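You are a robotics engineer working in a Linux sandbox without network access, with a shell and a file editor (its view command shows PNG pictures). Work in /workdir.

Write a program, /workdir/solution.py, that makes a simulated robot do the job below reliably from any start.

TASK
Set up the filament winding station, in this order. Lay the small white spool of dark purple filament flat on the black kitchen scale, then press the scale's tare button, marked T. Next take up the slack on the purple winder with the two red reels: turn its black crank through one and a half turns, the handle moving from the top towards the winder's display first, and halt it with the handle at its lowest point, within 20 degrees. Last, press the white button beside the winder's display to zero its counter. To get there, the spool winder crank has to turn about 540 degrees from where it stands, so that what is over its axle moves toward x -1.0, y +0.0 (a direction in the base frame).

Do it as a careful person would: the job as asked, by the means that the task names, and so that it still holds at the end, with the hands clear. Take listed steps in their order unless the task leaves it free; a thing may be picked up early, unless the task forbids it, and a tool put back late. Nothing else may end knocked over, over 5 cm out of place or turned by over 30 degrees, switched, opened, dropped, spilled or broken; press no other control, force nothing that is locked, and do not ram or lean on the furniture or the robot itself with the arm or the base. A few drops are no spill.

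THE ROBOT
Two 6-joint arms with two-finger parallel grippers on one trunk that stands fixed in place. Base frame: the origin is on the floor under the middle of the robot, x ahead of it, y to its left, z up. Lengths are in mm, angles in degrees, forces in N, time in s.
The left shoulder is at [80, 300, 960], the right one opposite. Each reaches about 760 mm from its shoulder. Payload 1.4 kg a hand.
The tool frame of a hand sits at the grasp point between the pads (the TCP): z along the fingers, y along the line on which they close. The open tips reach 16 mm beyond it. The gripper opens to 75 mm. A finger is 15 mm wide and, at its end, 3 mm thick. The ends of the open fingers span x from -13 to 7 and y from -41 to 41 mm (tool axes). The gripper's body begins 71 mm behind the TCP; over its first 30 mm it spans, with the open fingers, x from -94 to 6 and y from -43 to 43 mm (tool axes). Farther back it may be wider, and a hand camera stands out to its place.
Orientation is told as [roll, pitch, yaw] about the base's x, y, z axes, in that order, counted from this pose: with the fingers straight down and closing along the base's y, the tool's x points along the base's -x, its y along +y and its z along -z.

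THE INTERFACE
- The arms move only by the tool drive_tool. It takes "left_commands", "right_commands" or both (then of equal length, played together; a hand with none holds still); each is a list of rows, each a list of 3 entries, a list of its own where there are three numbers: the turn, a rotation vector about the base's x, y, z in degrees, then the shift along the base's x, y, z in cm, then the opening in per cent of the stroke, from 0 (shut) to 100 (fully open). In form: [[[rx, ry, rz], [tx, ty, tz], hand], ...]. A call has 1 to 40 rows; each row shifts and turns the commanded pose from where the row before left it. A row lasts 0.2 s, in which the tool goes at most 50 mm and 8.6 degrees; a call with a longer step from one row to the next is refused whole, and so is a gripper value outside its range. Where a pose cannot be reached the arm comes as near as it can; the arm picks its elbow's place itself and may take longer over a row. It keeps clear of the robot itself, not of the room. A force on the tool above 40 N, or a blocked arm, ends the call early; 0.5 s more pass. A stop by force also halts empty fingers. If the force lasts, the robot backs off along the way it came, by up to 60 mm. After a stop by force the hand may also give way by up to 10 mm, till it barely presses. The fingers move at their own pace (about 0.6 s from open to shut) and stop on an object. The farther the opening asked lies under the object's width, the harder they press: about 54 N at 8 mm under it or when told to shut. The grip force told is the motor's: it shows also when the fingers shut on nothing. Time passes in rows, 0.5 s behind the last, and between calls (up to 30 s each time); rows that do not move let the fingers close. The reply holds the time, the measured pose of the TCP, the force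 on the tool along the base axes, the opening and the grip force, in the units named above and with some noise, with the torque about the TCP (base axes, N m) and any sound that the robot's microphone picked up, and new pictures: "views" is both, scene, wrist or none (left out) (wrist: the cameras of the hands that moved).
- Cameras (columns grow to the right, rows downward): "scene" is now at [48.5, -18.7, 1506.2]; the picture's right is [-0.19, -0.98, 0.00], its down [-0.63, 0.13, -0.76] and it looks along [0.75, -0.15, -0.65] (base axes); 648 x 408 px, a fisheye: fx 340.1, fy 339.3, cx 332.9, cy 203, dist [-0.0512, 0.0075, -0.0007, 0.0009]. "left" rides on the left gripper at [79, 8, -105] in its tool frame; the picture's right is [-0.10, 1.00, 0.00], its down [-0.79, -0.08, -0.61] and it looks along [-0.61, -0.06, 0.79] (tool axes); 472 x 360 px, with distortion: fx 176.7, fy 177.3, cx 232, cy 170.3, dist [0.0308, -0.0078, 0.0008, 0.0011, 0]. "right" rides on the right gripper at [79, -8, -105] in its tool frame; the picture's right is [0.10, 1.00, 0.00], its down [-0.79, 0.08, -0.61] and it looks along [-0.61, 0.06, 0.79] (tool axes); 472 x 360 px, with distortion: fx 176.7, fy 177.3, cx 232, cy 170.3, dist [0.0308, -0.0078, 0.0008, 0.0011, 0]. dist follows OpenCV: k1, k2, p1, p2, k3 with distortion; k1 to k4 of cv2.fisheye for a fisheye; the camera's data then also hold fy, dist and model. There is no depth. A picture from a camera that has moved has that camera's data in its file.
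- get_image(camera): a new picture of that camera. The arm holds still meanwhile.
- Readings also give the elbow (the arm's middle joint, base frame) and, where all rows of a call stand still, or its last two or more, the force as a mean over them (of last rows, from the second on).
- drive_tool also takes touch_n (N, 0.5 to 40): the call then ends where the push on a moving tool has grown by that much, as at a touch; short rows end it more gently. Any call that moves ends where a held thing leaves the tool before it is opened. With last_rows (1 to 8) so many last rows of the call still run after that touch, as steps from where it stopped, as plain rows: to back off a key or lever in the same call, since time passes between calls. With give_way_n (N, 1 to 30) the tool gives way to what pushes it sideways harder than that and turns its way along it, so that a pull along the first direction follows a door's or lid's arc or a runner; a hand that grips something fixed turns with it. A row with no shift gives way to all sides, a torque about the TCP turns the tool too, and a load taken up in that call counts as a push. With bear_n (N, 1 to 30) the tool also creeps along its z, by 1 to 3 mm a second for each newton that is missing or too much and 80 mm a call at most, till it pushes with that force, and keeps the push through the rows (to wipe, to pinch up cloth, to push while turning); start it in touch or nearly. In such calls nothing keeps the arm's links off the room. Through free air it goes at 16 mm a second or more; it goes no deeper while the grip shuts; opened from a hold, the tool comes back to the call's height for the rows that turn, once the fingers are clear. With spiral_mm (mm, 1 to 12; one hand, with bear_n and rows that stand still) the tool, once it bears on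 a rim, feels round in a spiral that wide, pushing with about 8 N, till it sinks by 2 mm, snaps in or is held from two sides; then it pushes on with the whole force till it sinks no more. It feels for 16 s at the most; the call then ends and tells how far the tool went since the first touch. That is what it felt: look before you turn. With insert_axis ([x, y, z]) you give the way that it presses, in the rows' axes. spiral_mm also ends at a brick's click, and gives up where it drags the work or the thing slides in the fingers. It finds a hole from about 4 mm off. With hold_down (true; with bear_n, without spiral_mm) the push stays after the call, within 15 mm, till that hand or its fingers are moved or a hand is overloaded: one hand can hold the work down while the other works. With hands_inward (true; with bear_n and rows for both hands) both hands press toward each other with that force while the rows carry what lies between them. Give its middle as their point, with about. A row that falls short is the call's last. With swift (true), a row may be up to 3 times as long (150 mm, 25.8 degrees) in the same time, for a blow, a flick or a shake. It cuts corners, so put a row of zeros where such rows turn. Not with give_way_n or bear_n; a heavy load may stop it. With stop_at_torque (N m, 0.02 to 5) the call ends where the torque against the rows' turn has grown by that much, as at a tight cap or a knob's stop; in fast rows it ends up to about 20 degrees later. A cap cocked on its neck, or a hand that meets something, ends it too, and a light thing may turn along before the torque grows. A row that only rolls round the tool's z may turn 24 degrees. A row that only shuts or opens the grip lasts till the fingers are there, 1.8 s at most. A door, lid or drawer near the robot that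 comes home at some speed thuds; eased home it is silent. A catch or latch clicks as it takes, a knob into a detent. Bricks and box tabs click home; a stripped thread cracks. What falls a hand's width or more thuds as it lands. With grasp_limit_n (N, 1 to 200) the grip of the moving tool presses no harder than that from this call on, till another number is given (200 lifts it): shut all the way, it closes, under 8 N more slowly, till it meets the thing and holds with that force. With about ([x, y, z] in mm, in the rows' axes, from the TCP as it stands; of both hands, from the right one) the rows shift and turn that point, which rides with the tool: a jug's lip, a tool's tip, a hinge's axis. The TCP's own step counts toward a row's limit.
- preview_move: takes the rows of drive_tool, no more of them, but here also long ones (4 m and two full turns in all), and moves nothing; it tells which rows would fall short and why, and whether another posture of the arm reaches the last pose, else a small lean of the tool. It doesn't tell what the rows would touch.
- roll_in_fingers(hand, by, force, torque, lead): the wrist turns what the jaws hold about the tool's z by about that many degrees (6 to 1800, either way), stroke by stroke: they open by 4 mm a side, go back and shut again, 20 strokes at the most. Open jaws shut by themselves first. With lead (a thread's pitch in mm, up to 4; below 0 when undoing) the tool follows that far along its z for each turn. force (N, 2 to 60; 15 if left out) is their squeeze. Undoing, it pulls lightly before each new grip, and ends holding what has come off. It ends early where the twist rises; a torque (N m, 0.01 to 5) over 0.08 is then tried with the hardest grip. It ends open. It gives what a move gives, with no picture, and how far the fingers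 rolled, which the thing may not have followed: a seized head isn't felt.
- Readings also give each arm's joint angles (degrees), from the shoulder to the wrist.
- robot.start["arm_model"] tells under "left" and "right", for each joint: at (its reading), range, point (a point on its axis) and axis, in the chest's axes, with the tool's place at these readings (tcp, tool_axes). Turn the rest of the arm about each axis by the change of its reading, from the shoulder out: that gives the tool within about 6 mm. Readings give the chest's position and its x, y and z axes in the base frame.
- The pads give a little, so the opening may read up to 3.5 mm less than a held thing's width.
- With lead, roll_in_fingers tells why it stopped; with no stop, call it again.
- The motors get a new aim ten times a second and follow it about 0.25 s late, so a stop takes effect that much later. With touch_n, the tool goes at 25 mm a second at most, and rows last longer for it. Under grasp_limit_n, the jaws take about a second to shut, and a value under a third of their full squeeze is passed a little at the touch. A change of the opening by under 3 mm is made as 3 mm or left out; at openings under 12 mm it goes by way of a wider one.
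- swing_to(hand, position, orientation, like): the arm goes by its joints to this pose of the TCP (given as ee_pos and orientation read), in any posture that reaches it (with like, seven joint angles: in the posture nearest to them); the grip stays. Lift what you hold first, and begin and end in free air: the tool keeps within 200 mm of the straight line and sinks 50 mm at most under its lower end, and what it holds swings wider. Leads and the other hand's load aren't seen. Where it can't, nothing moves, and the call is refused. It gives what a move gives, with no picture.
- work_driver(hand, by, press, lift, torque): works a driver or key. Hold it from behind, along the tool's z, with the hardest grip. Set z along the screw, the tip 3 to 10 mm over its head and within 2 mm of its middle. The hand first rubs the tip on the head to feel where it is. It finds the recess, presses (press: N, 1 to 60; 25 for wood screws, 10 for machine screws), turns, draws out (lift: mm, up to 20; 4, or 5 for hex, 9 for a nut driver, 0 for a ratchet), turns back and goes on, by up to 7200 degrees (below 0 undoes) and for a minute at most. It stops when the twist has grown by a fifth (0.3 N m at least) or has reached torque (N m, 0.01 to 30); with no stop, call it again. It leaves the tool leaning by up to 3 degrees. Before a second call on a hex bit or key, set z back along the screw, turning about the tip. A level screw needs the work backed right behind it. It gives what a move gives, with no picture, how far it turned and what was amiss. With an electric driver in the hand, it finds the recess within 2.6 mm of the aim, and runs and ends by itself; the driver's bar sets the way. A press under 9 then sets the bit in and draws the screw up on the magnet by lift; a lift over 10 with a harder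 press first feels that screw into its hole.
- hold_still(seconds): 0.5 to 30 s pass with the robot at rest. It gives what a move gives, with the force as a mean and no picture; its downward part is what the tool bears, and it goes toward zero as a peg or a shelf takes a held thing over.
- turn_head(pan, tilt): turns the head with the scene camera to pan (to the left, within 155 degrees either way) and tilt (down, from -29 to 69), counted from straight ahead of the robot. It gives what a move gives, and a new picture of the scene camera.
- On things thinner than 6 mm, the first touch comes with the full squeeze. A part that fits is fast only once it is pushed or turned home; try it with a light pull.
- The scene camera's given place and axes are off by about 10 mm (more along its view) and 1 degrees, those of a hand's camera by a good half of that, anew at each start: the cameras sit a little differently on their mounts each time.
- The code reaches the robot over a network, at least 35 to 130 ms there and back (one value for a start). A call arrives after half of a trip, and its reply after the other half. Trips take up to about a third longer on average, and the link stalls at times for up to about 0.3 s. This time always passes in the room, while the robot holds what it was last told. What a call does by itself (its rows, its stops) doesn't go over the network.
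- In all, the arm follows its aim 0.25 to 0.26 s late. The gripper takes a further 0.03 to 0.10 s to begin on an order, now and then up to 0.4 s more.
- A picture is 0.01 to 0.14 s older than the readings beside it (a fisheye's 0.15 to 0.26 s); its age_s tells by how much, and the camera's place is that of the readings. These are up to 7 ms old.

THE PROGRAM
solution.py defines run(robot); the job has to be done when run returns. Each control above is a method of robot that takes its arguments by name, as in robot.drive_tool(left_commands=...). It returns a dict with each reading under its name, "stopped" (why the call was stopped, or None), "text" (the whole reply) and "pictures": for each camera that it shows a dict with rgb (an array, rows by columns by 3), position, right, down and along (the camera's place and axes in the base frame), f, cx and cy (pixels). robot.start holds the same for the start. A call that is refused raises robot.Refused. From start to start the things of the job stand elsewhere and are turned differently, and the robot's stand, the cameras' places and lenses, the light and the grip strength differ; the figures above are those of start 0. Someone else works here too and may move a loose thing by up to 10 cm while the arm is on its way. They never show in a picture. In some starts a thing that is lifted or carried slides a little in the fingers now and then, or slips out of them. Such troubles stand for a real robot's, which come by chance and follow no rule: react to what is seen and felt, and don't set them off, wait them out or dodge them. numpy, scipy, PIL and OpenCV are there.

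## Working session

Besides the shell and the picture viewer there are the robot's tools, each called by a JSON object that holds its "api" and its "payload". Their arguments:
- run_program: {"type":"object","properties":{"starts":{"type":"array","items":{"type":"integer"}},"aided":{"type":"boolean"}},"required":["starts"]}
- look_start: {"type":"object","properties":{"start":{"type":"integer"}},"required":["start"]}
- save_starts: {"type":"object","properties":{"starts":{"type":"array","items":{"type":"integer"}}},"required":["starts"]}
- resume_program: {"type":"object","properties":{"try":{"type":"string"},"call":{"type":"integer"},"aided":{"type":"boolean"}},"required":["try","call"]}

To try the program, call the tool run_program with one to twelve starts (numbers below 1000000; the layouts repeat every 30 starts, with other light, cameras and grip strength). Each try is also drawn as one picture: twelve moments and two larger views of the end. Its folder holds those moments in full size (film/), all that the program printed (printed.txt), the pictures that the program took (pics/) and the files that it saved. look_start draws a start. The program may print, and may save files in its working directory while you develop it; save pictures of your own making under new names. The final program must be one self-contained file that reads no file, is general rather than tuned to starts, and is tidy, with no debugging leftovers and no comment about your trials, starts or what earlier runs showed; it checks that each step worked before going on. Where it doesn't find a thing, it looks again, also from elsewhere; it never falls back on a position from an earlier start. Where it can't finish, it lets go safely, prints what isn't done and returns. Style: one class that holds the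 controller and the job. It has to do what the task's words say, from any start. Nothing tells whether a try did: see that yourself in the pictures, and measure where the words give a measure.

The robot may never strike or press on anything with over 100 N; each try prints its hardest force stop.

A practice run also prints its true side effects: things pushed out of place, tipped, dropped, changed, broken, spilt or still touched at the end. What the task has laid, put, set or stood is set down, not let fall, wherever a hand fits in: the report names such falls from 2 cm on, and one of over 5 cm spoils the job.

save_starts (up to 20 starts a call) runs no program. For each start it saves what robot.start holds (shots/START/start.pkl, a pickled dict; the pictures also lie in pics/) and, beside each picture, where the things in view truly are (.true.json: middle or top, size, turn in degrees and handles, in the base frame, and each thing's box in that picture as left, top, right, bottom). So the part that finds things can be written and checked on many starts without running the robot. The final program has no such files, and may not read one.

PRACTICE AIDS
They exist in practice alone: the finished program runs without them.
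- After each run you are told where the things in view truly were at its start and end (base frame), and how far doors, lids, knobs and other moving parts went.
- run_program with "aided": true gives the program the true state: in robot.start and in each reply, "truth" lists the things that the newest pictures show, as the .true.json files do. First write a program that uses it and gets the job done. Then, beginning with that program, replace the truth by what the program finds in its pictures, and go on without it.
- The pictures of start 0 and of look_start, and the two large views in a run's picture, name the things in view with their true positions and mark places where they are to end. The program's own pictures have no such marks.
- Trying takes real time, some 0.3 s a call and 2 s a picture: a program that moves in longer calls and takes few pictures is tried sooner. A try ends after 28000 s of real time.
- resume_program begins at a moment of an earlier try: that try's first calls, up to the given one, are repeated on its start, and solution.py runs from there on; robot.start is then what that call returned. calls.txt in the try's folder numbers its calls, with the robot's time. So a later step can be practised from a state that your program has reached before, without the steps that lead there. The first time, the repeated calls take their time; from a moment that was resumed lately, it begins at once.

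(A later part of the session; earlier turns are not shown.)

```bash
cd /workdir; ls; ls dev runs; wc -l dev/job.py; cat dev/job.py
```

```text
dev
pics
runs
shots
solution.py
start0
v
dev:
__pycache__
bundle.py
ctl.py
fv.py
g1.py
g2.py
g3.py
ident.py
job.py
kin.py
lg.py
mont.py
reach.py
reach2.py
reach3.py
reach4.py
reach5.py
see.py
summ.py
t1.py
t2.py
tile.py
tips.py
vis.py
wrap.py
xlib.py

runs:
002_start1
004_start0
005_start0
006_start0
006_start31
007_start0
008_start4
009_start1
009_start4
010_start5
011_start32
011_start33
011_start34
011_start36
011_start37
011_start38
011_start39
011_start40
011_start41
011_start42
011_start54
011_start57
659 dev/job.py
"""Sets up the filament winding station: spool on the scale, tare, crank, zero.

Things are found by fitting the outlines of their parts to pictures: roughly with the
head camera, then exactly with the camera of the hand that is about to touch them.
Lengths are in mm, angles in degrees and forces in N.
"""
import cv2
import numpy as np
from numpy.linalg import norm
from scipy.spatial.transform import Rotation
from scipy.stats import qmc

AHEAD, LEFT, UP = np.eye(3)
RED, GREEN, BLUE = np.eye(3)
GREY = np.ones(3) / 3
DOWN = np.diag([-1.0, 1.0, -1.0])
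SIDE = {'left': 1, 'right': -1}

JOINTS = [0, 1, 3, 4, 5, 6]
STIFFNESS = np.array([80.0, 80.0, 80.0, 10.0, 10.0, 10.0])  # N m per radian
FRICTION = np.array([0.2, 0.65, 0.6, 0.45, 0.37, 0.3])  # lag of a moving joint
FINGERTIP = np.array([6.0, 0.0, 16.0])  # lowest point of the leaning, shut fingers

BENCH_HEIGHT = 860
SPOOL_HEIGHT, SPOOL_WEIGHT = 42, 3.1
SPOOL_GRIP = np.array([0.0, 47.0, -9.0])  # between hole and rim, from the top's middle
TARE_BUTTON = np.array([-104.0, -55.0, 3.0])  # from the middle of the pan
CRANK_AXLE = np.array([148.0, -25.0, 86.0])  # from the top of the zero button
CRANK_RADIUS, CRANK_GOAL = 70, 540
HANDLE_GRIP, HANDLE_DEPTH = -50, 10  # along the axle; into the fingers


def rot(axes, angles):
    return Rotation.from_euler(axes, angles, degrees=True).as_matrix()


def spin(vector):
    return Rotation.from_rotvec(vector, degrees=True).as_matrix()


def turn_between(a, b):
    return Rotation.from_matrix(b @ a.T).as_rotvec(degrees=True)


def lean(a, b):
    """The shortest turn that takes the direction a to the direction b."""
    return Rotation.align_vectors([b], [a])[0].as_matrix()


def pointing(tilt, heading=0):
    """Fingers closing level, tilted forward from straight down."""
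    return rot('yz', [-tilt, heading]) @ DOWN


def slab(xs, ys, zs, corner=0):
    arc = np.radians(np.linspace(0, 90, 5))
    return np.array([(x - sx * corner * (1 - np.cos(a)), y - sy * corner * (1 - np.sin(a)), z)
                     for x, sx in zip(xs, (-1, 1)) for y, sy in zip(ys, (-1, 1))
                     for a in arc for z in zs])


def disc(radius, zs):
    return np.array([(radius * np.cos(a), radius * np.sin(a), z)
                     for a in np.radians(np.arange(0, 360, 7.5)) for z in zs])


def wheel(radius, ys):
    return disc(radius, ys)[:, [0, 2, 1]]


def finger(side, gap):
    """A finger as its own hand's camera sees it, in tool axes."""
    outline = [(1, 2.2), (0, 0.3), (-5, -0.5), (-17, -0.5), (-17, 16.2), (0, 4)]
    return np.array([(4 + 0.79 * a, side * (gap / 2 + y), 13.5 + 0.613 * a) for a, y in outline])


def handle_place(angle):
    return rot('y', -angle) @ UP * CRANK_RADIUS


def handle(angle):
    return [(wheel(11, (-2, -81)) + handle_place(angle), -GREY)]


# A shape is a list of convex parts, nearest first: their corners, and the colour in which
# they are lighter than what surrounds them (negative: darker; None: it only hides others).
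SPOOL = [(disc(26, [0]), -GREY), (disc(70, (0, -3)), (GREEN + BLUE) / 2),
         (disc(62, (-3, -39)), -GREEN), (disc(70, (-39, -42)), BLUE)]
SCALE = [(slab((-117, -91.5), (-30.5, 30.5), [0]), GREEN),
         (slab((-128, 92), (-85, 85), (-1.5, -5), 19), -RED)]
LOADED_SCALE = [(disc(72, (0, 44)), None)] + SCALE
COUNTER = [(disc(9.7, (0, -8.5)), GREEN), (slab((-10, 9), (34.5, 101), [-8]), GREEN),
           (slab((-18, 13), (-26, 119), (-9, -43), 3), -GREEN)]
STAND = [(wheel(13, (-11, 12)), -GREY),
         (np.vstack([slab((-60, 60), (15, 24), [-116]), slab((-15, 15), (15, 24), [20])]), -GREEN),
         (wheel(100, (33, 36)), BLUE)]


def project(pic, points):
    d = points - pic['position']
    x, y, z = d @ pic['right'], d @ pic['down'], d @ pic['along']
    k = pic['dist']
    if pic['model'] == 'fisheye':
        r = np.hypot(x, y) + 1e-9
        t = np.arctan2(r, z)
        s = t * np.polyval([k[3], k[2], k[1], k[0], 1], t * t) / r
        u, v = x * s, y * s
    else:
        z = np.maximum(z, np.hypot(x, y) / 2 + 1e-9)
        x, y = x / z, y / z
        r2 = x * x + y * y
        s = np.polyval([k[4], k[1], k[0], 1], r2)
        u = x * s + 2 * k[2] * x * y + k[3] * (r2 + 2 * x * x)
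        v = y * s + 2 * k[3] * x * y + k[2] * (r2 + 2 * y * y)
    return np.stack([pic['f'] * u + pic['cx'], pic['fy'] * v + pic['cy']], -1).astype(np.float32)


def moved(pic, turn, old, new):
    """The picture with its camera turned about the point old, which goes to new."""
    axes = {name: turn @ pic[name] for name in ('right', 'down', 'along')}
    return {**pic, **axes, 'position': turn @ (pic['position'] - old) + new}


def smooth(pic, sigma):
    image = cv2.GaussianBlur(pic['rgb'].astype(np.float32), (0, 0), sigma)
    if 'hidden' in pic:
        image[pic['hidden']] = np.nan
    return image


def sample(image, pixels):
    return cv2.remap(image, pixels.astype(np.float32), None, cv2.INTER_LINEAR,
                     borderValue=(np.nan,) * 3)


def contrast(image, pixels, normals, colours, gap):
    inner, outer = sample(image, pixels + gap * normals), sample(image, pixels - gap * normals)
    return ((inner - outer) / (inner + outer + 20) * colours).sum(-1)


def outline(pic, shape, p, R, count):
    """About count short pieces of the shape's visible outline, and their colours."""
    hulls = []
    for corners, colour in shape:
        d = corners @ R.T + p - pic['position']
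        flat = np.c_[d @ pic['right'], d @ pic['down']] / np.maximum(d @ pic['along'], 10)[:, None]
        rim = corners[cv2.convexHull(flat.astype(np.float32), returnPoints=False)[:, 0]]
        hulls.append((rim, project(pic, rim @ R.T + p), colour))
    step = max(2, sum(cv2.arcLength(uv, True) for _, uv, c in hulls if c is not None) / count)
    pieces, colours = [], []
    for k, (rim, uv, colour) in enumerate(hulls):
        if colour is None:
            continue
        sides = np.roll(rim, -1, 0) - rim
        run = np.r_[0, np.cumsum(norm(np.roll(uv, -1, 0) - uv, axis=1))]
        places = np.interp(np.arange(step / 2, run[-1], step), run, np.arange(len(run)))
        side = sides[places.astype(int)]
        points = rim[places.astype(int)] + side * (places % 1)[:, None]
        for point, way, pixel in zip(points, side, project(pic, points @ R.T + p).tolist()):
            if all(cv2.pointPolygonTest(h, pixel, True) < -1.5 for _, h, _ in hulls[:k]):
                pieces.append((point, point + way / norm(way)))
                colours.append(colour)
    return np.reshape(pieces, (-1, 2, 3)), np.reshape(colours, (-1, 3))


def edges(pic, pieces, p, R, changes):
    """Pixels and inward normals of the pieces, for each small change of the pose."""
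    turns = (R @ spin(changes[:, 3:])).transpose(0, 2, 1)
    uv = project(pic, pieces.reshape(-1, 3) @ turns + (p + changes[:, None, :3]))
    way = uv[:, 1::2] - uv[:, ::2]
    return uv[:, ::2], way[..., ::-1] * [-1, 1] / (norm(way, axis=-1, keepdims=True) + 1e-9)


def edge_offsets(image, pixels, normals, colours, reach):
    """How far along each normal the picture's edge lies, and how clear it is."""
    ts = np.arange(-reach - 0.5, reach + 0.6, 0.5)
    c = np.nan_to_num(contrast(image, pixels + ts[:, None, None] * normals, normals, colours, 1))
    peak = (c[1:-1] >= c[:-2]) & (c[1:-1] > c[2:])
    merit = peak * np.tanh(c[1:-1] / 0.12) * np.exp(-(ts[1:-1, None] / reach) ** 2)
    k = merit.argmax(0) + 1
    before, top, after = (c[k + j, np.arange(len(k))] for j in (-1, 0, 1))
    offsets = ts[k] + np.clip((after - before) / (2 * top - before - after + 1e-9), -1, 1) / 4
    return offsets, (merit.max(0) > 0) * np.tanh(top / 0.08) ** 2


def refine(pic, image, shape, p, R, spread, change):
    """Pulls the outline onto the picture's edges; also gives the share that fits."""
    for k, reach in enumerate((8, 8, 6, 6, 4, 4, 3, 3, 2, 2)):
        if k % 4 == 0:
            pieces, colours = outline(pic, shape, p + change[:3], R @ spin(change[3:]), 200)
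            if len(pieces) < 10:
                return change, 0
        uv, n = edges(pic, pieces, p, R, change + np.vstack([np.zeros(6), 0.1 * np.eye(6)]))
        slope = ((uv[1:] - uv[0]) * n[0]).sum(-1).T / 0.1
        offsets, clear = edge_offsets(image, uv[0], n[0], colours, reach)
        step = np.zeros(6)
        for _ in range(3):
            weights = clear / (1 + (4 * (offsets - slope @ step) / reach) ** 2) * (1.5 / reach) ** 2
            step = np.linalg.solve(slope.T * weights @ slope + np.diag(4 / spread ** 2),
                                   slope.T * weights @ offsets - 4 * change / spread ** 2)
        change = change + step
    seen = np.isfinite(contrast(image, uv[:1], n[:1], colours, 2)).sum()
    fitting = clear @ np.exp(-(offsets - slope @ step) ** 2 / 2)
    return change, fitting / max(seen, 0.6 * len(pieces))


def match(pic, shape, p, R, spread, tries=4096):
    """The shape's pose within spread (shift, then turn) of p and R, and the share that fits."""
    spread = np.array(spread, float)
    pieces, colours = outline(pic, shape, p, R, 90)
    if len(pieces) < 10:
        return p, R, 0
    changes = (2 * qmc.Sobol(6, seed=0).random(tries) - 1) * spread
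    uv, normals = edges(pic, pieces, p, R, changes)
    scores = np.nansum(np.tanh(contrast(smooth(pic, 2.5), uv, normals, colours, 3.2) / 0.12), 1)
    image, fits = smooth(pic, 0.6), []
    for _ in range(8):
        k = scores.argmax()
        scores[norm(uv - uv[k], axis=-1).mean(1) < 4] -= 1000
        fits.append(refine(pic, image, shape, p, R, spread, changes[k]))
    change, share = max(fits, key=lambda fit: fit[1])
    return p + change[:3], R @ spin(change[3:]), share


class Station:
    """The controller of the soft arms, their sight, and the job."""

    def __init__(self, robot):
        self.robot, self.now = robot, robot.start
        self.arm, self.aim, self.camera = {}, {}, {}
        self.opening = dict.fromkeys(SIDE, 100)
        self.load = dict.fromkeys(SIDE, 0.0)
        self.sag = {hand: np.zeros(6) for hand in SIDE}
        self.way = {hand: np.zeros(6) for hand in SIDE}
        self.skew = {hand: np.eye(3) for hand in SIDE}
        self.mount = {hand: np.zeros(3) for hand in SIDE}
        self.album = {hand: [] for hand in SIDE}
        chest, axes = np.array(self.now['chest position']), np.array(self.now['chest axes'])
        for hand in SIDE:
            model = robot.start['arm_model'][hand]
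            arm = {key: np.array(model[key])[JOINTS] for key in ('at', 'range', 'point', 'axis')}
            arm['point'] = arm['point'] @ axes + chest
            arm['axis'] = arm['axis'] @ axes / norm(arm['axis'], axis=1)[:, None]
            arm['tcp'] = model['tcp'] @ axes + chest
            arm['frame'] = Rotation.from_matrix((model['tool_axes'] @ axes).T).as_matrix()
            arm['range'] = arm['range'] + np.array([1.0, -1.0])
            arm['range'][2, 0] = 19
            self.arm[hand] = arm
            p, R = self.aim[hand] = self.reading(hand)
            self.camera[hand] = moved(robot.start['pictures'][hand], R.T, p, 0)

    # The arms

    def reading(self, hand):
        return np.array(self.now[hand + '_ee_pos']), rot('xyz', self.now[hand + '_orientation']) @ DOWN

    def pose(self, hand):
        """The reading, less the error of its orientation that the hand's camera has shown."""
        p, R = self.reading(hand)
        return p, self.skew[hand].T @ R

    def gap(self, hand):
        return self.now[hand + '_finger_gap']

    def forward(self, hand, q):
        arm = self.arm[hand]
        R, shift, points, axes = np.eye(3), np.zeros(3), [], []
        for point, axis, turn in zip(arm['point'], arm['axis'],
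                                     spin(arm['axis'] * (q - arm['at'])[:, None])):
            points.append(R @ point + shift)
            axes.append(R @ axis)
            shift = shift + R @ (point - turn @ point)
            R = R @ turn
        p = R @ arm['tcp'] + shift
        return p, R @ arm['frame'], np.c_[np.cross(axes, p - np.array(points)), axes].T

    def inverse(self, hand, p, R, q):
        """The joint angles near q that come closest to the pose, and how far they miss it."""
        weights = np.array([1, 1, 1, 200, 200, 200])
        for _ in range(60):
            at, frame, jacobian = self.forward(hand, q)
            miss = weights * np.r_[p - at, np.radians(turn_between(frame, self.skew[hand] @ R))]
            if norm(miss) < 0.03:
                break
            jacobian = jacobian * weights[:, None]
            step = np.degrees(np.linalg.solve(jacobian.T @ jacobian + 25 * np.eye(6), jacobian.T @ miss))
            q = np.clip(q + step * min(1, 15 / np.abs(step).max()), *self.arm[hand]['range'].T)
        return q, norm(miss)

    def joints(self, hand):
        return self.inverse(hand, *self.pose(hand), np.array(self.now[hand + '_joint angles'])[JOINTS])[0]

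    def least_tilt(self, hand, p, least, elbow):
        """The least forward tilt at which the hand reaches p with the elbow still bent."""
        q = np.array([0.0, 40, 60, 40, 90, 0])
        for tilt in range(least, 85):
            q, miss = self.inverse(hand, p, pointing(tilt), q)
            if miss < 1 and q[2] > elbow and q[3] < 84:
                return tilt
        raise RuntimeError(f'{p.round()} is out of reach')

    def drive(self, hand, postures, rest=0):
        """Commands these joint angles in turn; False if the arm was stopped."""
        (p0, R0), rows = self.aim[hand], []
        for q in postures:
            p, R, _ = self.forward(hand, np.clip(q, *self.arm[hand]['range'].T))
            turn, shift = turn_between(R0, R), p - p0
            n = int(max(norm(shift) / 48, norm(turn) / 8.3)) + 1
            rows += [[(turn / n).tolist(), (shift / n / 10).tolist(), self.opening[hand]]] * n
            p0, R0 = p, R
        rows += [[[0, 0, 0], [0, 0, 0], self.opening[hand]]] * rest
        for i in range(0, len(rows), 40):
            self.now = self.robot.drive_tool(**{hand + '_commands': rows[i:i + 40]})
            if self.now['stopped'] or 'out of reach' in self.now['text']:
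                self.aim[hand] = self.reading(hand)
                return not self.now['stopped']
        self.aim[hand] = p0, R0
        return True

    def follow(self, hand, poses, pushes=None):
        """Leads the soft joints by their friction, their sag and what they bear or push.

        Without pushes the hand is taken to be in free air, and the sag is learnt.
< truncated lines 384-389 >
...)
            force = self.load[hand] * UP + (0 if pushes is None else pushes[i])
            flex = np.degrees(force @ self.forward(hand, q)[2][:3] / 1000 / STIFFNESS)
            postures.append(q + FRICTION * way + flex + self.sag[hand])
        free = self.drive(hand, postures)
        got = self.joints(hand)
        self.way[hand] = np.where(np.abs(got - start) > 0.12, way, self.way[hand])
        if free and pushes is None:
            self.sag[hand] = np.clip(self.sag[hand] + 0.5 * np.clip(q - got, -1, 1), -3, 3)
        return free

    def line(self, hand, p, R, step):
        p0, R0 = self.pose(hand)
        turn = turn_between(R0, R)
        n = int(max(1, norm(p - p0) / step, norm(turn) / 6)) + 1
        return [(p0 + (p - p0) * s, spin(turn * s) @ R0) for s in np.arange(1, n + 1) / n]

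    def move(self, hand, p, R, step=25, within=np.inf):
        """Goes straight through free air."""
        for _ in range(3):
            if not self.follow(hand, self.line(hand, p, R, step)):
                raise RuntimeError(f'the {hand} arm was stopped: {self.now["stopped"]}')
            if norm(self.pose(hand)[0] - p) < within:
                break

    def ease(self, hand, p, R, step=6):
        """Goes straight and slowly to where the hand may touch something."""
        poses = self.line(hand, p, R, step)
        return self.follow(hand, poses, np.zeros((len(poses), 3)))

    def fingers(self, hand, opening):
        if opening != self.opening[hand]:
            self.opening[hand] = opening
            self.drive(hand, [], rest=5)

    def park(self, hand):
        """Lifts the empty hand and takes it back out of the head camera's view."""
        side, (p, R) = SIDE[hand], self.pose(hand)
        rest = np.array([320.0, 500 * side, 985])
        if norm(p - rest) > 30:
            if p[2] < 960:
                self.move(hand, p + [-0.3 * (975 - p[2]), 0, 975 - p[2]], R)
            if p[0] > 450:
                self.move(hand, np.array([430, p[1], 1000]), pointing(30))
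            self.opening[hand] = 100
            self.move(hand, rest, pointing(5, 37 * side))

    # Sight

    def survey(self, shape, height, name):
        """Finds a thing of that height on the bench with the head camera."""
        for hand in SIDE:
            self.park(hand)
        for pan, tilt in ((0, 45), (20, 42), (-20, 42), (0, 55)):
            pic = self.robot.turn_head(pan=pan, tilt=tilt)['pictures']['scene']
            middle = rot('z', pan) @ [650, 0, BENCH_HEIGHT + height]
            spread = (220, 450, 1, 0.1, 0.1, 0.1 if shape is SPOOL else 25)
            p, R, share = match(pic, shape, middle, np.eye(3), spread, 16384)
            if share > 0.55:
                return p, R
        raise RuntimeError(f'the {name} is nowhere to be seen')

    def picture(self, hand):
        """A picture of the hand's camera, placed by the fingertips that it shows."""
        pic = self.robot.get_image(camera=hand)['pictures'][hand]
        camera = self.camera[hand]
        if self.gap(hand) > 73:
            self.album[hand].append(pic['rgb'])
            tips = [(finger(side, 75), -GREY) for side in (1, -1)]
            mean = {**camera, 'rgb': np.mean(self.album[hand], 0)}
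            shift, _, share = match(mean, tips, np.zeros(3), np.eye(3), (12, 12, 12, 0.1, 0.1, 0.1), 512)
            if share > 0.35:
                self.mount[hand] = shift
        hidden = np.zeros(pic['rgb'].shape[:2], np.uint8)
        for side in (1, -1):
            tip = project(camera, finger(side, self.gap(hand)) + self.mount[hand])
            tip[3:5] += 3 * (tip[3:5] - tip[0])
            cv2.fillConvexPoly(hidden, tip.round().astype(np.int32), 1)
        p, R = self.pose(hand)
        pic = moved(pic, self.skew[hand].T, p, p - R @ self.mount[hand])
        return {**pic, 'hand': hand, 'hidden': cv2.dilate(hidden, np.ones((5, 5))) > 0}

    def find(self, pic, shape, p, R, shift, turn):
        """The thing's pose in a hand's picture, or None if it is not near where it should be."""
        p, R, share = match(pic, shape, p, R, np.r_[np.ones(3) * shift, np.ones(3) * turn])
        return (p, R) if share > 0.5 else None

    def align(self, pic, shape, p, R, shift, turn):
        """Finds a thing whose orientation R is known, and corrects the hand's by it.

        Gives the thing's place and the corrected picture, or None.
        """
        found = self.find(pic, shape, p, R, shift, turn)
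        if found is None:
            return None
        hand, error = pic['hand'], found[1] @ R.T
        tcp = self.pose(hand)[0]
        self.skew[hand] = self.skew[hand] @ error
        return tcp + error.T @ (found[0] - tcp), moved(pic, error.T, tcp, tcp)

    # The spool

    def view_scale(self, shape):
        """Brings the left hand before the scale and measures where its pan is."""
        for _ in range(3):
            if self.pan is None:
                self.pan, self.scale_axes = self.survey(SCALE, 18, 'scale')
            self.opening['left'] = 100
            self.move('left', self.pan + [-135, -35, 105], pointing(30))
            found = self.align(self.picture('left'), shape, self.pan, self.scale_axes, 35, 7)
            if found:
                self.pan, pic = found
                return pic
            self.pan = None
        raise RuntimeError('the hand camera does not find the scale')

    def grip_spool(self, top):
        """Takes the spool between hole and rim. Gives the hand's tilt, or None if it missed."""
        hand = 'left'
        self.move(hand, top + [-110, 35, 85], pointing(32))
        found = self.find(self.picture(hand), SPOOL, top, np.eye(3), 40, (8, 8, 0.1))
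        for _ in range(3):
            if found is None:
                return None
            top = found[0]
            over_pan = self.pan + SPOOL_GRIP + UP * (SPOOL_HEIGHT + 40)
            tilt = max(self.least_tilt(hand, over_pan, 38, 32),
                       self.least_tilt(hand, top + SPOOL_GRIP, 38, 29))
            self.move(hand, top + SPOOL_GRIP + [-10, 0, 45], pointing(tilt))
            found = self.find(self.picture(hand), SPOOL, *found, 15, (4, 4, 0.1))
            if found and norm(found[0] - top) < 15:
                break
        else:
            return None
        top, slope = found[0], lean(UP, found[1] @ UP)
        grip, R = top + slope @ SPOOL_GRIP, slope @ pointing(tilt)
        self.move(hand, grip + UP * 28, R, 10)
        self.ease(hand, grip, R)
        self.fingers(hand, 0)
        return tilt if 40 < self.gap(hand) < 58 else None

    def carry_spool(self, top, found):
        """The hand's pose that brings the spool, as last seen in it, level and to top."""
        p, R = self.pose('left')
        level = lean(found[1] @ UP, UP)
        return top + level @ (p - found[0]), level @ R

    def held_spool(self):
        p = self.pose('left')[0]
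        found = self.find(self.picture('left'), SPOOL, p - SPOOL_GRIP, np.eye(3), 15, (12, 12, 0.1))
        return found or (p - SPOOL_GRIP, np.eye(3))

    def set_down(self, p, R):
        hand = 'left'
        self.ease(hand, p, R, 5)
        weight, self.load[hand] = self.load[hand], 0
        self.follow(hand, [(p - 2 * UP, R)] * 3, np.outer((0.6, 0.3, 0), weight * UP))
        self.release_spool()

    def release_spool(self):
        self.load['left'] = 0
        self.fingers('left', 100)
        p, R = self.pose('left')
        self.move('left', p + [-5, 0, 40], R, 8)
        self.move('left', p + [-60, 0, 85], R)

    def lay_spool(self):
        hand = 'left'
        self.pan = None
        top = self.survey(SPOOL, SPOOL_HEIGHT, 'spool')[0]
        self.view_scale(SCALE)
        for _ in range(6):
            if top is None:
                top = self.survey(SPOOL, SPOOL_HEIGHT, 'spool')[0]
            tilt, top = self.grip_spool(top), None
            if tilt is None:
                self.release_spool()
                continue
            self.load[hand] = SPOOL_WEIGHT
            p, R = self.pose(hand)
            goal = self.pan + UP * SPOOL_HEIGHT
            self.move(hand, p + [-2.5 * max(0, tilt - 42), 0, 36], R, 8)
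            found = self.held_spool()
            self.move(hand, *self.carry_spool(np.r_[found[0][:2], goal[2] + 16], found), 8, 5)
            self.move(hand, *self.carry_spool(goal + UP * 16, self.held_spool()), 15)
            self.set_down(*self.carry_spool(goal, self.held_spool()))
            pic = self.view_scale(LOADED_SCALE)
            goal = self.pan + UP * SPOOL_HEIGHT
            found = self.find(pic, SPOOL, goal, np.eye(3), 30, (8, 8, 0.1))
            if found and (np.abs(found[0] - goal) < (20, 15, 6)).all():
                return
        raise RuntimeError('the spool could not be brought onto the pan')

    # The buttons

    def press(self, hand, shape, origin, axes, button, tilt):
        """Presses the button of a thing with the shut fingers; True if it clicked."""
        R = pointing(tilt)
        self.fingers(hand, 0)
        self.move(hand, origin + axes @ button + UP * 32 - R @ FINGERTIP, R)
        found = self.align(self.picture(hand), shape, origin, axes, 12, 3)
        if found is None:
            return False
        target = found[0] + axes @ button - R @ FINGERTIP
        self.move(hand, target + UP * 12, R, 8)
        self.ease(hand, target - UP * 2, R, 4)
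        clicked = 'click' in self.now['text']
        for force in (2, 4, 6, 8, 10):
            done = clicked
            free = self.follow(hand, [(target - UP * 2, R)] * 2, [-force * UP] * 2)
            clicked |= 'click' in self.now['text']
            if done or not free:
                break
        self.follow(hand, [(target, R)] * 2, np.outer((0.5, 0), -force * UP))
        self.ease(hand, target + UP * 35, R, 12)
        return clicked

    def tare(self):
        for _ in range(4):
            clicked = self.press('left', LOADED_SCALE, self.pan, self.scale_axes, TARE_BUTTON, 32)
            self.view_scale(LOADED_SCALE)
            if clicked:
                return
        raise RuntimeError('the tare button does not answer')

    def view_counter(self):
        self.opening['right'] = 100
        self.move('right', self.button + [-25, 15, 85], pointing(42))
        found = self.align(self.picture('right'), COUNTER, self.button, self.winder_axes, 35, 7)
        if found is None:
            raise RuntimeError('the hand camera does not find the counter')
        self.button, pic = found
        return pic

    def zero(self):
        self.view_counter()
        for _ in range(4):
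            clicked = self.press('right', COUNTER, self.button, self.winder_axes, np.zeros(3), 42)
            self.view_counter()
            if clicked:
                return
        raise RuntimeError('the zero button does not answer')

    # The crank

    def view_crank(self, angle):
        """Looks at the crank from the side; gives its angle, taken to be near the given one."""
        hand, axes = 'right', self.winder_axes
        self.move(hand, self.axle + axes @ [-150, -150, 65], axes @ pointing(50, 45))
        found = self.align(self.picture(hand), handle(angle) + STAND, self.axle, axes, 35, 7)
        if found is None:
            raise RuntimeError('the hand camera does not find the crank')
        self.axle, pic = found
        _, R, share = match(pic, handle(angle), self.axle, axes, (1, 1, 1, 0.1, 40, 0.1), 128)
        return angle - turn_between(np.eye(3), axes.T @ R)[1]

    def crank_pose(self, angle, tilt, back=0):
        """The hand on the handle, its fingers closing across it and its camera off the stand."""
        R = self.winder_axes @ rot('zxy', [-90, 22, -tilt]) @ DOWN
        p = self.axle + self.winder_axes @ (handle_place(angle) + HANDLE_GRIP * LEFT)
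        return p + R[:, 2] * (HANDLE_DEPTH - back), R

    def held_angle(self, near):
        p, R = self.pose('right')
        x, _, z = (p - R[:, 2] * HANDLE_DEPTH - self.axle) @ self.winder_axes
        return near + (np.degrees(np.arctan2(-x, z)) - near + 180) % 360 - 180

    def stroke(self, angle):
        """How far the next stroke turns, and the hand's tilt at its beginning."""
        span = np.clip(CRANK_GOAL - angle, -38, 38)
        middle = np.radians(angle + span / 2)
        return span, 76 - 15 * np.sin(middle) + 8 * np.cos(middle) - span / 2

    def turn_crank(self, angle):
        """Turns the crank to its goal in strokes, in each of which the hand turns with it."""
        hand, axes, force = 'right', self.winder_axes, 1.5
        tilt = self.stroke(angle)[1]
        self.move(hand, *self.crank_pose(angle, tilt, 110))
        self.move(hand, *self.crank_pose(angle, tilt, 55))
        found = self.align(self.picture(hand), handle(angle) + STAND, self.axle, axes, 12, 3)
        if found:
            self.axle = found[0]
        self.move(hand, *self.crank_pose(angle, tilt), 12, 4)
        for _ in range(24):
            span, first = self.stroke(angle)
            if first != tilt:
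                swing = [self.crank_pose(angle, t) for t in np.linspace(tilt, first, 8)[1:]]
                self.follow(hand, swing)
            self.fingers(hand, 0)
            if not 15 < self.gap(hand) < 30:
                break
            turns = np.linspace(0, span, 7)[1:]
            pushes = [axes @ handle_place(angle + t + 90) * np.sign(span) * force / CRANK_RADIUS
                      for t in turns]
            free = self.follow(hand, [self.crank_pose(angle + t, first + t) for t in turns], pushes)
            goal, angle, tilt = angle + span, self.held_angle(angle + span), first + span
            force = np.clip(force + 0.06 * (goal - angle) * np.sign(span), 0, 6)
            self.opening[hand] = 70
            self.follow(hand, [self.pose(hand)] * 2, np.zeros((2, 3)))
            if not free or abs(CRANK_GOAL - angle) < 4:
                break
        self.fingers(hand, 100)
        p, R = self.pose(hand)
        self.move(hand, p - R[:, 2] * 90 + UP * 10, R)
        return angle

    def wind(self):
        self.button, self.winder_axes = self.survey(COUNTER, 44, 'winder')
        self.axle = self.button + self.winder_axes @ CRANK_AXLE
        angle = self.view_crank(0)
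        for _ in range(5):
            angle = self.view_crank(self.turn_crank(angle))
            if abs(CRANK_GOAL - angle) < 9:
                return
        raise RuntimeError(f'the crank stands at {angle:.0f} degrees')

    def work(self):
        steps = [('lay the spool on the scale', self.lay_spool), ('tare the scale', self.tare),
                 ('turn the crank', self.wind), ('zero the counter', self.zero)]
        try:
            while steps:
                steps[0][1]()
                print('Done:', steps.pop(0)[0])
        except (RuntimeError, self.robot.Refused) as trouble:
            print(f'Stopped, as {trouble}. Not done:', '; '.join(name for name, _ in steps))
        for hand in SIDE:
            self.park(hand)


def run(robot):
    Station(robot).work()
```

```bash
cd /workdir; cat dev/wrap.py; cat dev/fv.py; cat dev/bundle.py; cat solution.py; cat dev/lg.py
```

```text
import sys,pickle,time,inspect,traceback; sys.path.insert(0,'/workdir/dev')
import numpy as np, job
np.set_printoptions(precision=1,suppress=True,linewidth=200)
NAMES={id(getattr(job,n)):n for n in('SPOOL','SCALE','LOADED_SCALE','COUNTER')}
def where(): return '/'.join(f.function for f in inspect.stack(0)[::-1] if f.filename.endswith('job.py') and f.function not in('run','work','drive','follow','find','align','picture'))
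class Proxy:
    def __init__(s,robot): s.r=robot; s.start=robot.start; s.Refused=robot.Refused; s.log=[robot.start]; s.T={}; s.fits=[]; s.see(robot.start)
    def see(s,rep):
        for t in rep.get('truth') or []:
            o=s.T.get(t['name'])
            if o and t['name'] in('part-used spool','kitchen scale') and (np.linalg.norm(np.subtract(o['centre'],t['centre']))>3): print('   TRUTH',t['name'],o['centre'],'->',t['centre'],t['yaw'],t['tilt'])
            s.T[t['name']]=t
        rep['T']=dict(s.T)
        for l in rep['text'].split('\n'):
            k=l.split(':')[0]
            if not any(w in k for w in('clock','ee_pos','orientation','wrist_force','ft_torque','finger_gap','grasp_force','joint angles','elbow','joints allow','chest','head pan','mean force','stops so far','taken')): print('   >>',l)
    def __getattr__(s,name):
        def call(**kw):
            rep=getattr(s.r,name)(**kw); rep['call']=(name,kw); rep['where']=where(); s.log.append(rep); s.see(rep); return rep
        return call
def run(robot,setup=None):
    P=Proxy(robot); m0=job.match; f0=job.Station.follow; g0=job.Station.fingers
    def match(pic,shape,p,R,spread,*a,**k):
        out=m0(pic,shape,p,R,spread,*a,**k); name=NAMES.get(id(shape),'tips' if not np.any(p) else 'crank' if len(shape)>1 else 'handle')
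        print(f'{len(P.log)-1:3d}   FIT {name} {where()} q={out[2]:.2f}',out[0],'d',out[0]-p,'r',job.turn_between(R,out[1]),*(['true angle',P.T.get('spool winder crank',{}).get('now')] if name in('crank','handle') else []))
        if name!='tips': P.fits.append(dict(name=name,where=where(),call=len(P.log)-1,pic=pic,shape=shape,p=p,R=R,spread=spread,out=out,T=dict(P.T),tcp=S.pose(pic['hand']) if 'hand' in pic else None,skew=dict(S.skew),mount=dict(S.mount)))
        return out
    def follow(s,hand,poses,pushes=None):
        ok=f0(s,hand,poses,pushes); p,R=s.pose(hand); P.log[-1]['goal']=(hand,poses[-1],None if pushes is None else pushes[-1])
        print(f'{len(P.log)-1:3d} {where()}',p,'err',p-poses[-1][0],job.turn_between(poses[-1][1],R),'F',s.now[hand+'_wrist_force'],'gap',s.gap(hand),'elbow',s.now[hand+'_joint angles'][3]); return ok
    def fingers(s,hand,o):
        n=len(P.log); g0(s,hand,o)
        if len(P.log)>n: print(f'{len(P.log)-1:3d} {where()}',s.pose(hand)[0],'gap',s.gap(hand),s.now[hand+'_grasp_force'])
    job.match=match; job.Station.follow=follow; job.Station.fingers=fingers
    S=job.Station(P)
    if setup: setup(S,P)
    try: S.work()
    except Exception: traceback.print_exc(file=sys.stdout)
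    finally:
        job.match=m0; job.Station.follow=f0; job.Station.fingers=g0
        pickle.dump(P.log,open('log.pkl','wb')); pickle.dump(P.fits,open('fits.pkl','wb'))
import sys,pickle; sys.path.insert(0,'/workdir/dev')
from job import *; from lg import tile
def fits(run): return pickle.load(open(f'/workdir/runs/{run}/fits.pkl','rb'))
def draw(pic,shape,p,R,label='',size=(480,360),pad=14):
    pieces,col=outline(pic,shape,p,R,200); uv,n=edges(pic,pieces,p,R,np.zeros((1,6))); uv=uv[0]
    off,w=edge_offsets(smooth(pic,.6),uv,n[0],col,2); H,W=pic['rgb'].shape[:2]
    lo=np.clip(uv.min(0)-pad,0,[W-20,H-20]); hi=np.clip(uv.max(0)+pad,20,[W,H]); sc=min(size/(hi-lo)); c=(lo+hi)/2
    s=sc if pic['model']=='fisheye' else -sc; M=np.array([[s,0,size[0]/2-s*c[0]],[0,s,size[1]/2-s*c[1]]],float)
    im=pic['rgb'].copy()
    if 'hidden' in pic: im[pic['hidden'],2]=np.minimum(255,im[pic['hidden'],2].astype(int)+70)
    im=cv2.warpAffine(im,M,size,flags=cv2.INTER_CUBIC)
    for q,o,ww in zip(uv@M[:,:2].T+M[:,2],off,w): cv2.circle(im,tuple((q*16).astype(int).tolist()),18,(0,255,0) if abs(o)<1 and ww>.4 else (255,0,0),-1,cv2.LINE_AA,4)
    cv2.putText(im,label,(3,14),0,.5,(255,255,0),1); return im
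def show(f,tag=''): return draw(f['pic'],f['shape'],*f['out'][:2],f"{tag}{f['call']} {f['where'].split('/')[-1]} {f['out'][2]:.2f}")
if __name__=='__main__':
    F=fits(sys.argv[1]); F=[f for f in F if len(sys.argv)<3 or any(a in f['where']+' '+f['name'] or a==str(f['call']) for a in sys.argv[2:])]
    tile([show(f) for f in F],4,'a.png')
import sys; sys.path.insert(0,'/workdir/dev')
from lg import *; from see import *
np.set_printoptions(precision=1,suppress=True,linewidth=180)
def bundle(shape,v,views,reaches=(5,5,4,4,3,3,2,2,2,2),prior=3.):
    """views: list of [pic,p,R,extra]; shape(v,extra)->parts"""
    K=list(v); v0=np.array([v[k] for k in K],float); z=v0.copy(); imgs=[smooth(w[0],.6) for w in views]
    for reach in reaches:
        H=np.eye(len(K))/prior**2; g=(v0-z)/prior**2; back=[]
        for w,img in zip(views,imgs):
            pic,p,R,ex=w; parts=shape(dict(zip(K,z)),ex)
            ends,tones,who=silhouette(pic,parts,p,R,300,ids=True)
            uv,n=edges(pic,ends,np.vstack([np.zeros(6),.1*np.eye(6)]),p,R)
            J=((uv[1:]-uv[0])*n[0]).sum(-1).T/.1; Jv=[]
            for i in range(len(K)):
                pp=shape(dict(zip(K,z+.05*np.eye(len(K))[i])),ex)
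                m=np.array([pp[k][0][a]*(1-t)+pp[k][0][b]*t for k,a,b,t in who])
                Jv.append(((project(pic,m@R.T+p)-uv[0])*n[0]).sum(-1)/.05)
            Jv=np.array(Jv).T; off,wt=offsets(img,uv[0],n[0],tones,reach); W=wt/(1+(off/(reach/3))**2)
            A=J.T*W@J+np.diag([.01,.01,.01,.1,.1,.1]); B=J.T*W@Jv; Ai=np.linalg.inv(A); b=J.T*W@off
            H+=Jv.T*W@Jv-B.T@Ai@B; g+=Jv.T*W@off-B.T@Ai@b; back.append((Ai,B,b))
        dz=np.linalg.solve(H,g); z+=dz
        for w,(Ai,B,b) in zip(views,back): w[1],w[2]=place(Ai@(b-B@dz),w[1],w[2])
    sd=np.sqrt(np.diag(np.linalg.inv(H)))
    print('  '.join('%s=%.1f(%.1f)'%t for t in zip(K,z,sd)))
    return dict(zip(K,z))
SIDE=np.array([[1,0,0],[0,0,1],[0,1,0.]])
def spool(v,ex=None): return [(disc(v['hole'],[0]),-GREY),(disc(70,[0,-v['t']]),(BLUE+GREEN)/2),(disc(v['fil'],[-v['t'],-v['foot']]),-GREEN),(disc(v['low'],[-v['foot'],-v['h']]),BLUE)]
def scale(v,ex=None):
    return ([(disc(70,[0,42]),None)] if ex else [])+[(slab((v['dx0'],v['dx1']),(-v['dy'],v['dy']),[0]),GREEN),(slab((-128,92),(-85,85),(v['top'],-v['t']),v['r']),-RED)]
def counter(v,ex=None):
    return [(disc(v['br'],[0,v['zt']]),GREEN),(slab((v['dx0'],v['dx1']),(v['dy0'],v['dy1']),[v['dz']]),GREEN),(slab((v['x0'],v['x1']),(v['y0'],v['y1']),(v['zt'],-44),v['r']),-GREEN)]
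def crank(v,a=0):
    s,c=np.sin(np.radians(a)),np.cos(np.radians(a))
    sup=np.array([(sg*w,y,z) for sg in(1,-1) for y in(v['sy0'],v['sy1']) for w,z in((v['sw0'],v['sz0']),(v['sw1'],v['sz1']))])
    return [(disc(11,[v['hy0'],v['hy1']],-70*s,70*c)@SIDE,-GREY),(disc(v['hr'],[v['hub'],v['hub1']])@SIDE,-GREY),(sup,-GREEN)]
V=dict(spool=dict(hole=26,t=3,fil=62,foot=39,low=70,h=42),scale=dict(dx0=-116,dx1=-92,dy=31,top=0,t=7,r=14),
  counter=dict(br=10,zt=-10,dx0=-7,dx1=12,dy0=34.5,dy1=101,dz=-9.5,x0=-15.5,x1=14,y0=-25,y1=119,r=3),
  crank=dict(sy0=14,sy1=22,sw0=58,sw1=14.5,sz0=-116,sz1=19,hy0=-2.5,hy1=-78,hr=13,hub=-11,hub1=12))
if __name__=='__main__':
    S=shots(load('009_start1')); ims=[]
    for name,f,L in (('spool',spool,[(t,'left',[677,-9,902],0) for t in('spool0','spool1','spool2')]+[(t,'left',[638,200,920],0) for t in('placed2','Topen','T2','Tafter')]),
        ('scale',scale,[(t,'left',[638,200,878],1) for t in('Topen','T2','Tafter','T3')]+[('scene0','scene',[638,200,878],0)]),
        ('counter',counter,[(t,'right',[502,-225,904],0) for t in('Zopen','Z2','Z3','Zafter')]+[('scene0','scene',[502,-225,904],0)]),
        ('crank',crank,[('crank0','right',[650,-250,990],0),('crank1','right',[650,-250,990],0),('crank2','right',[650,-250,990],546),('crank3','right',[650,-250,990],546)])):
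        views=[]
        for tag,cam,p,ex in L:
            pic=S[(tag,cam)][1]; pp,R,q=match(pic,f(V[name],ex),p,np.eye(3),[30,30,30,6,6,6] if cam!='scene' else [30,30,10,1,1,5]); views.append([pic,pp,R,ex])
            print(tag,pp-p,Rotation.from_matrix(R).as_rotvec(degrees=True),'%.2f'%q,np.array([f[1]*100 for f in match.fits]))
        v=bundle(f,V[name],views)
        for (tag,cam,p,_),(pic,pp,R,ex) in zip(L,views):
            print('   ',tag,pp-p,Rotation.from_matrix(R).as_rotvec(degrees=True))
        ims+=[draw(pic,f(v,ex),pp,R,2,12) for pic,pp,R,ex in views[:3]]
    tile(ims,3,'a.png')
import sys; sys.path.insert(0,'/workdir/dev')
from wrap import run
import pickle,cv2,numpy as np,sys
def load(run): return pickle.load(open(f'/workdir/runs/{run}/log.pkl','rb'))
def shots(log):
    return {(r['tag'],c):(r,p) for r in log if 'tag' in r for c,p in r['pictures'].items()}
def tile(ims,cols,out,sc=1):
    ims=[cv2.resize(i,None,fx=sc,fy=sc,interpolation=cv2.INTER_CUBIC if sc>1 else cv2.INTER_AREA) for i in ims]
    H=max(i.shape[0] for i in ims);W=max(i.shape[1] for i in ims)
    M=np.zeros((-(-len(ims)//cols)*H,cols*W,3),np.uint8)
    for k,i in enumerate(ims): M[k//cols*H:k//cols*H+i.shape[0],k%cols*W:k%cols*W+i.shape[1]]=i
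    cv2.imwrite('/workdir/v/'+out,M[:,:,::-1])
def up(p,tag=''):
    im=p['rgb'].copy() if p['model']=='fisheye' else p['rgb'][::-1,::-1].copy()
    cv2.putText(im,tag,(4,14),0,0.5,(255,255,0),1); return im
if __name__=='__main__':
    S=shots(load(sys.argv[1])); tile([up(S[tuple(a.split(':'))][1],a) for a in sys.argv[4:]],int(sys.argv[2]),'a.png',float(sys.argv[3]))
```

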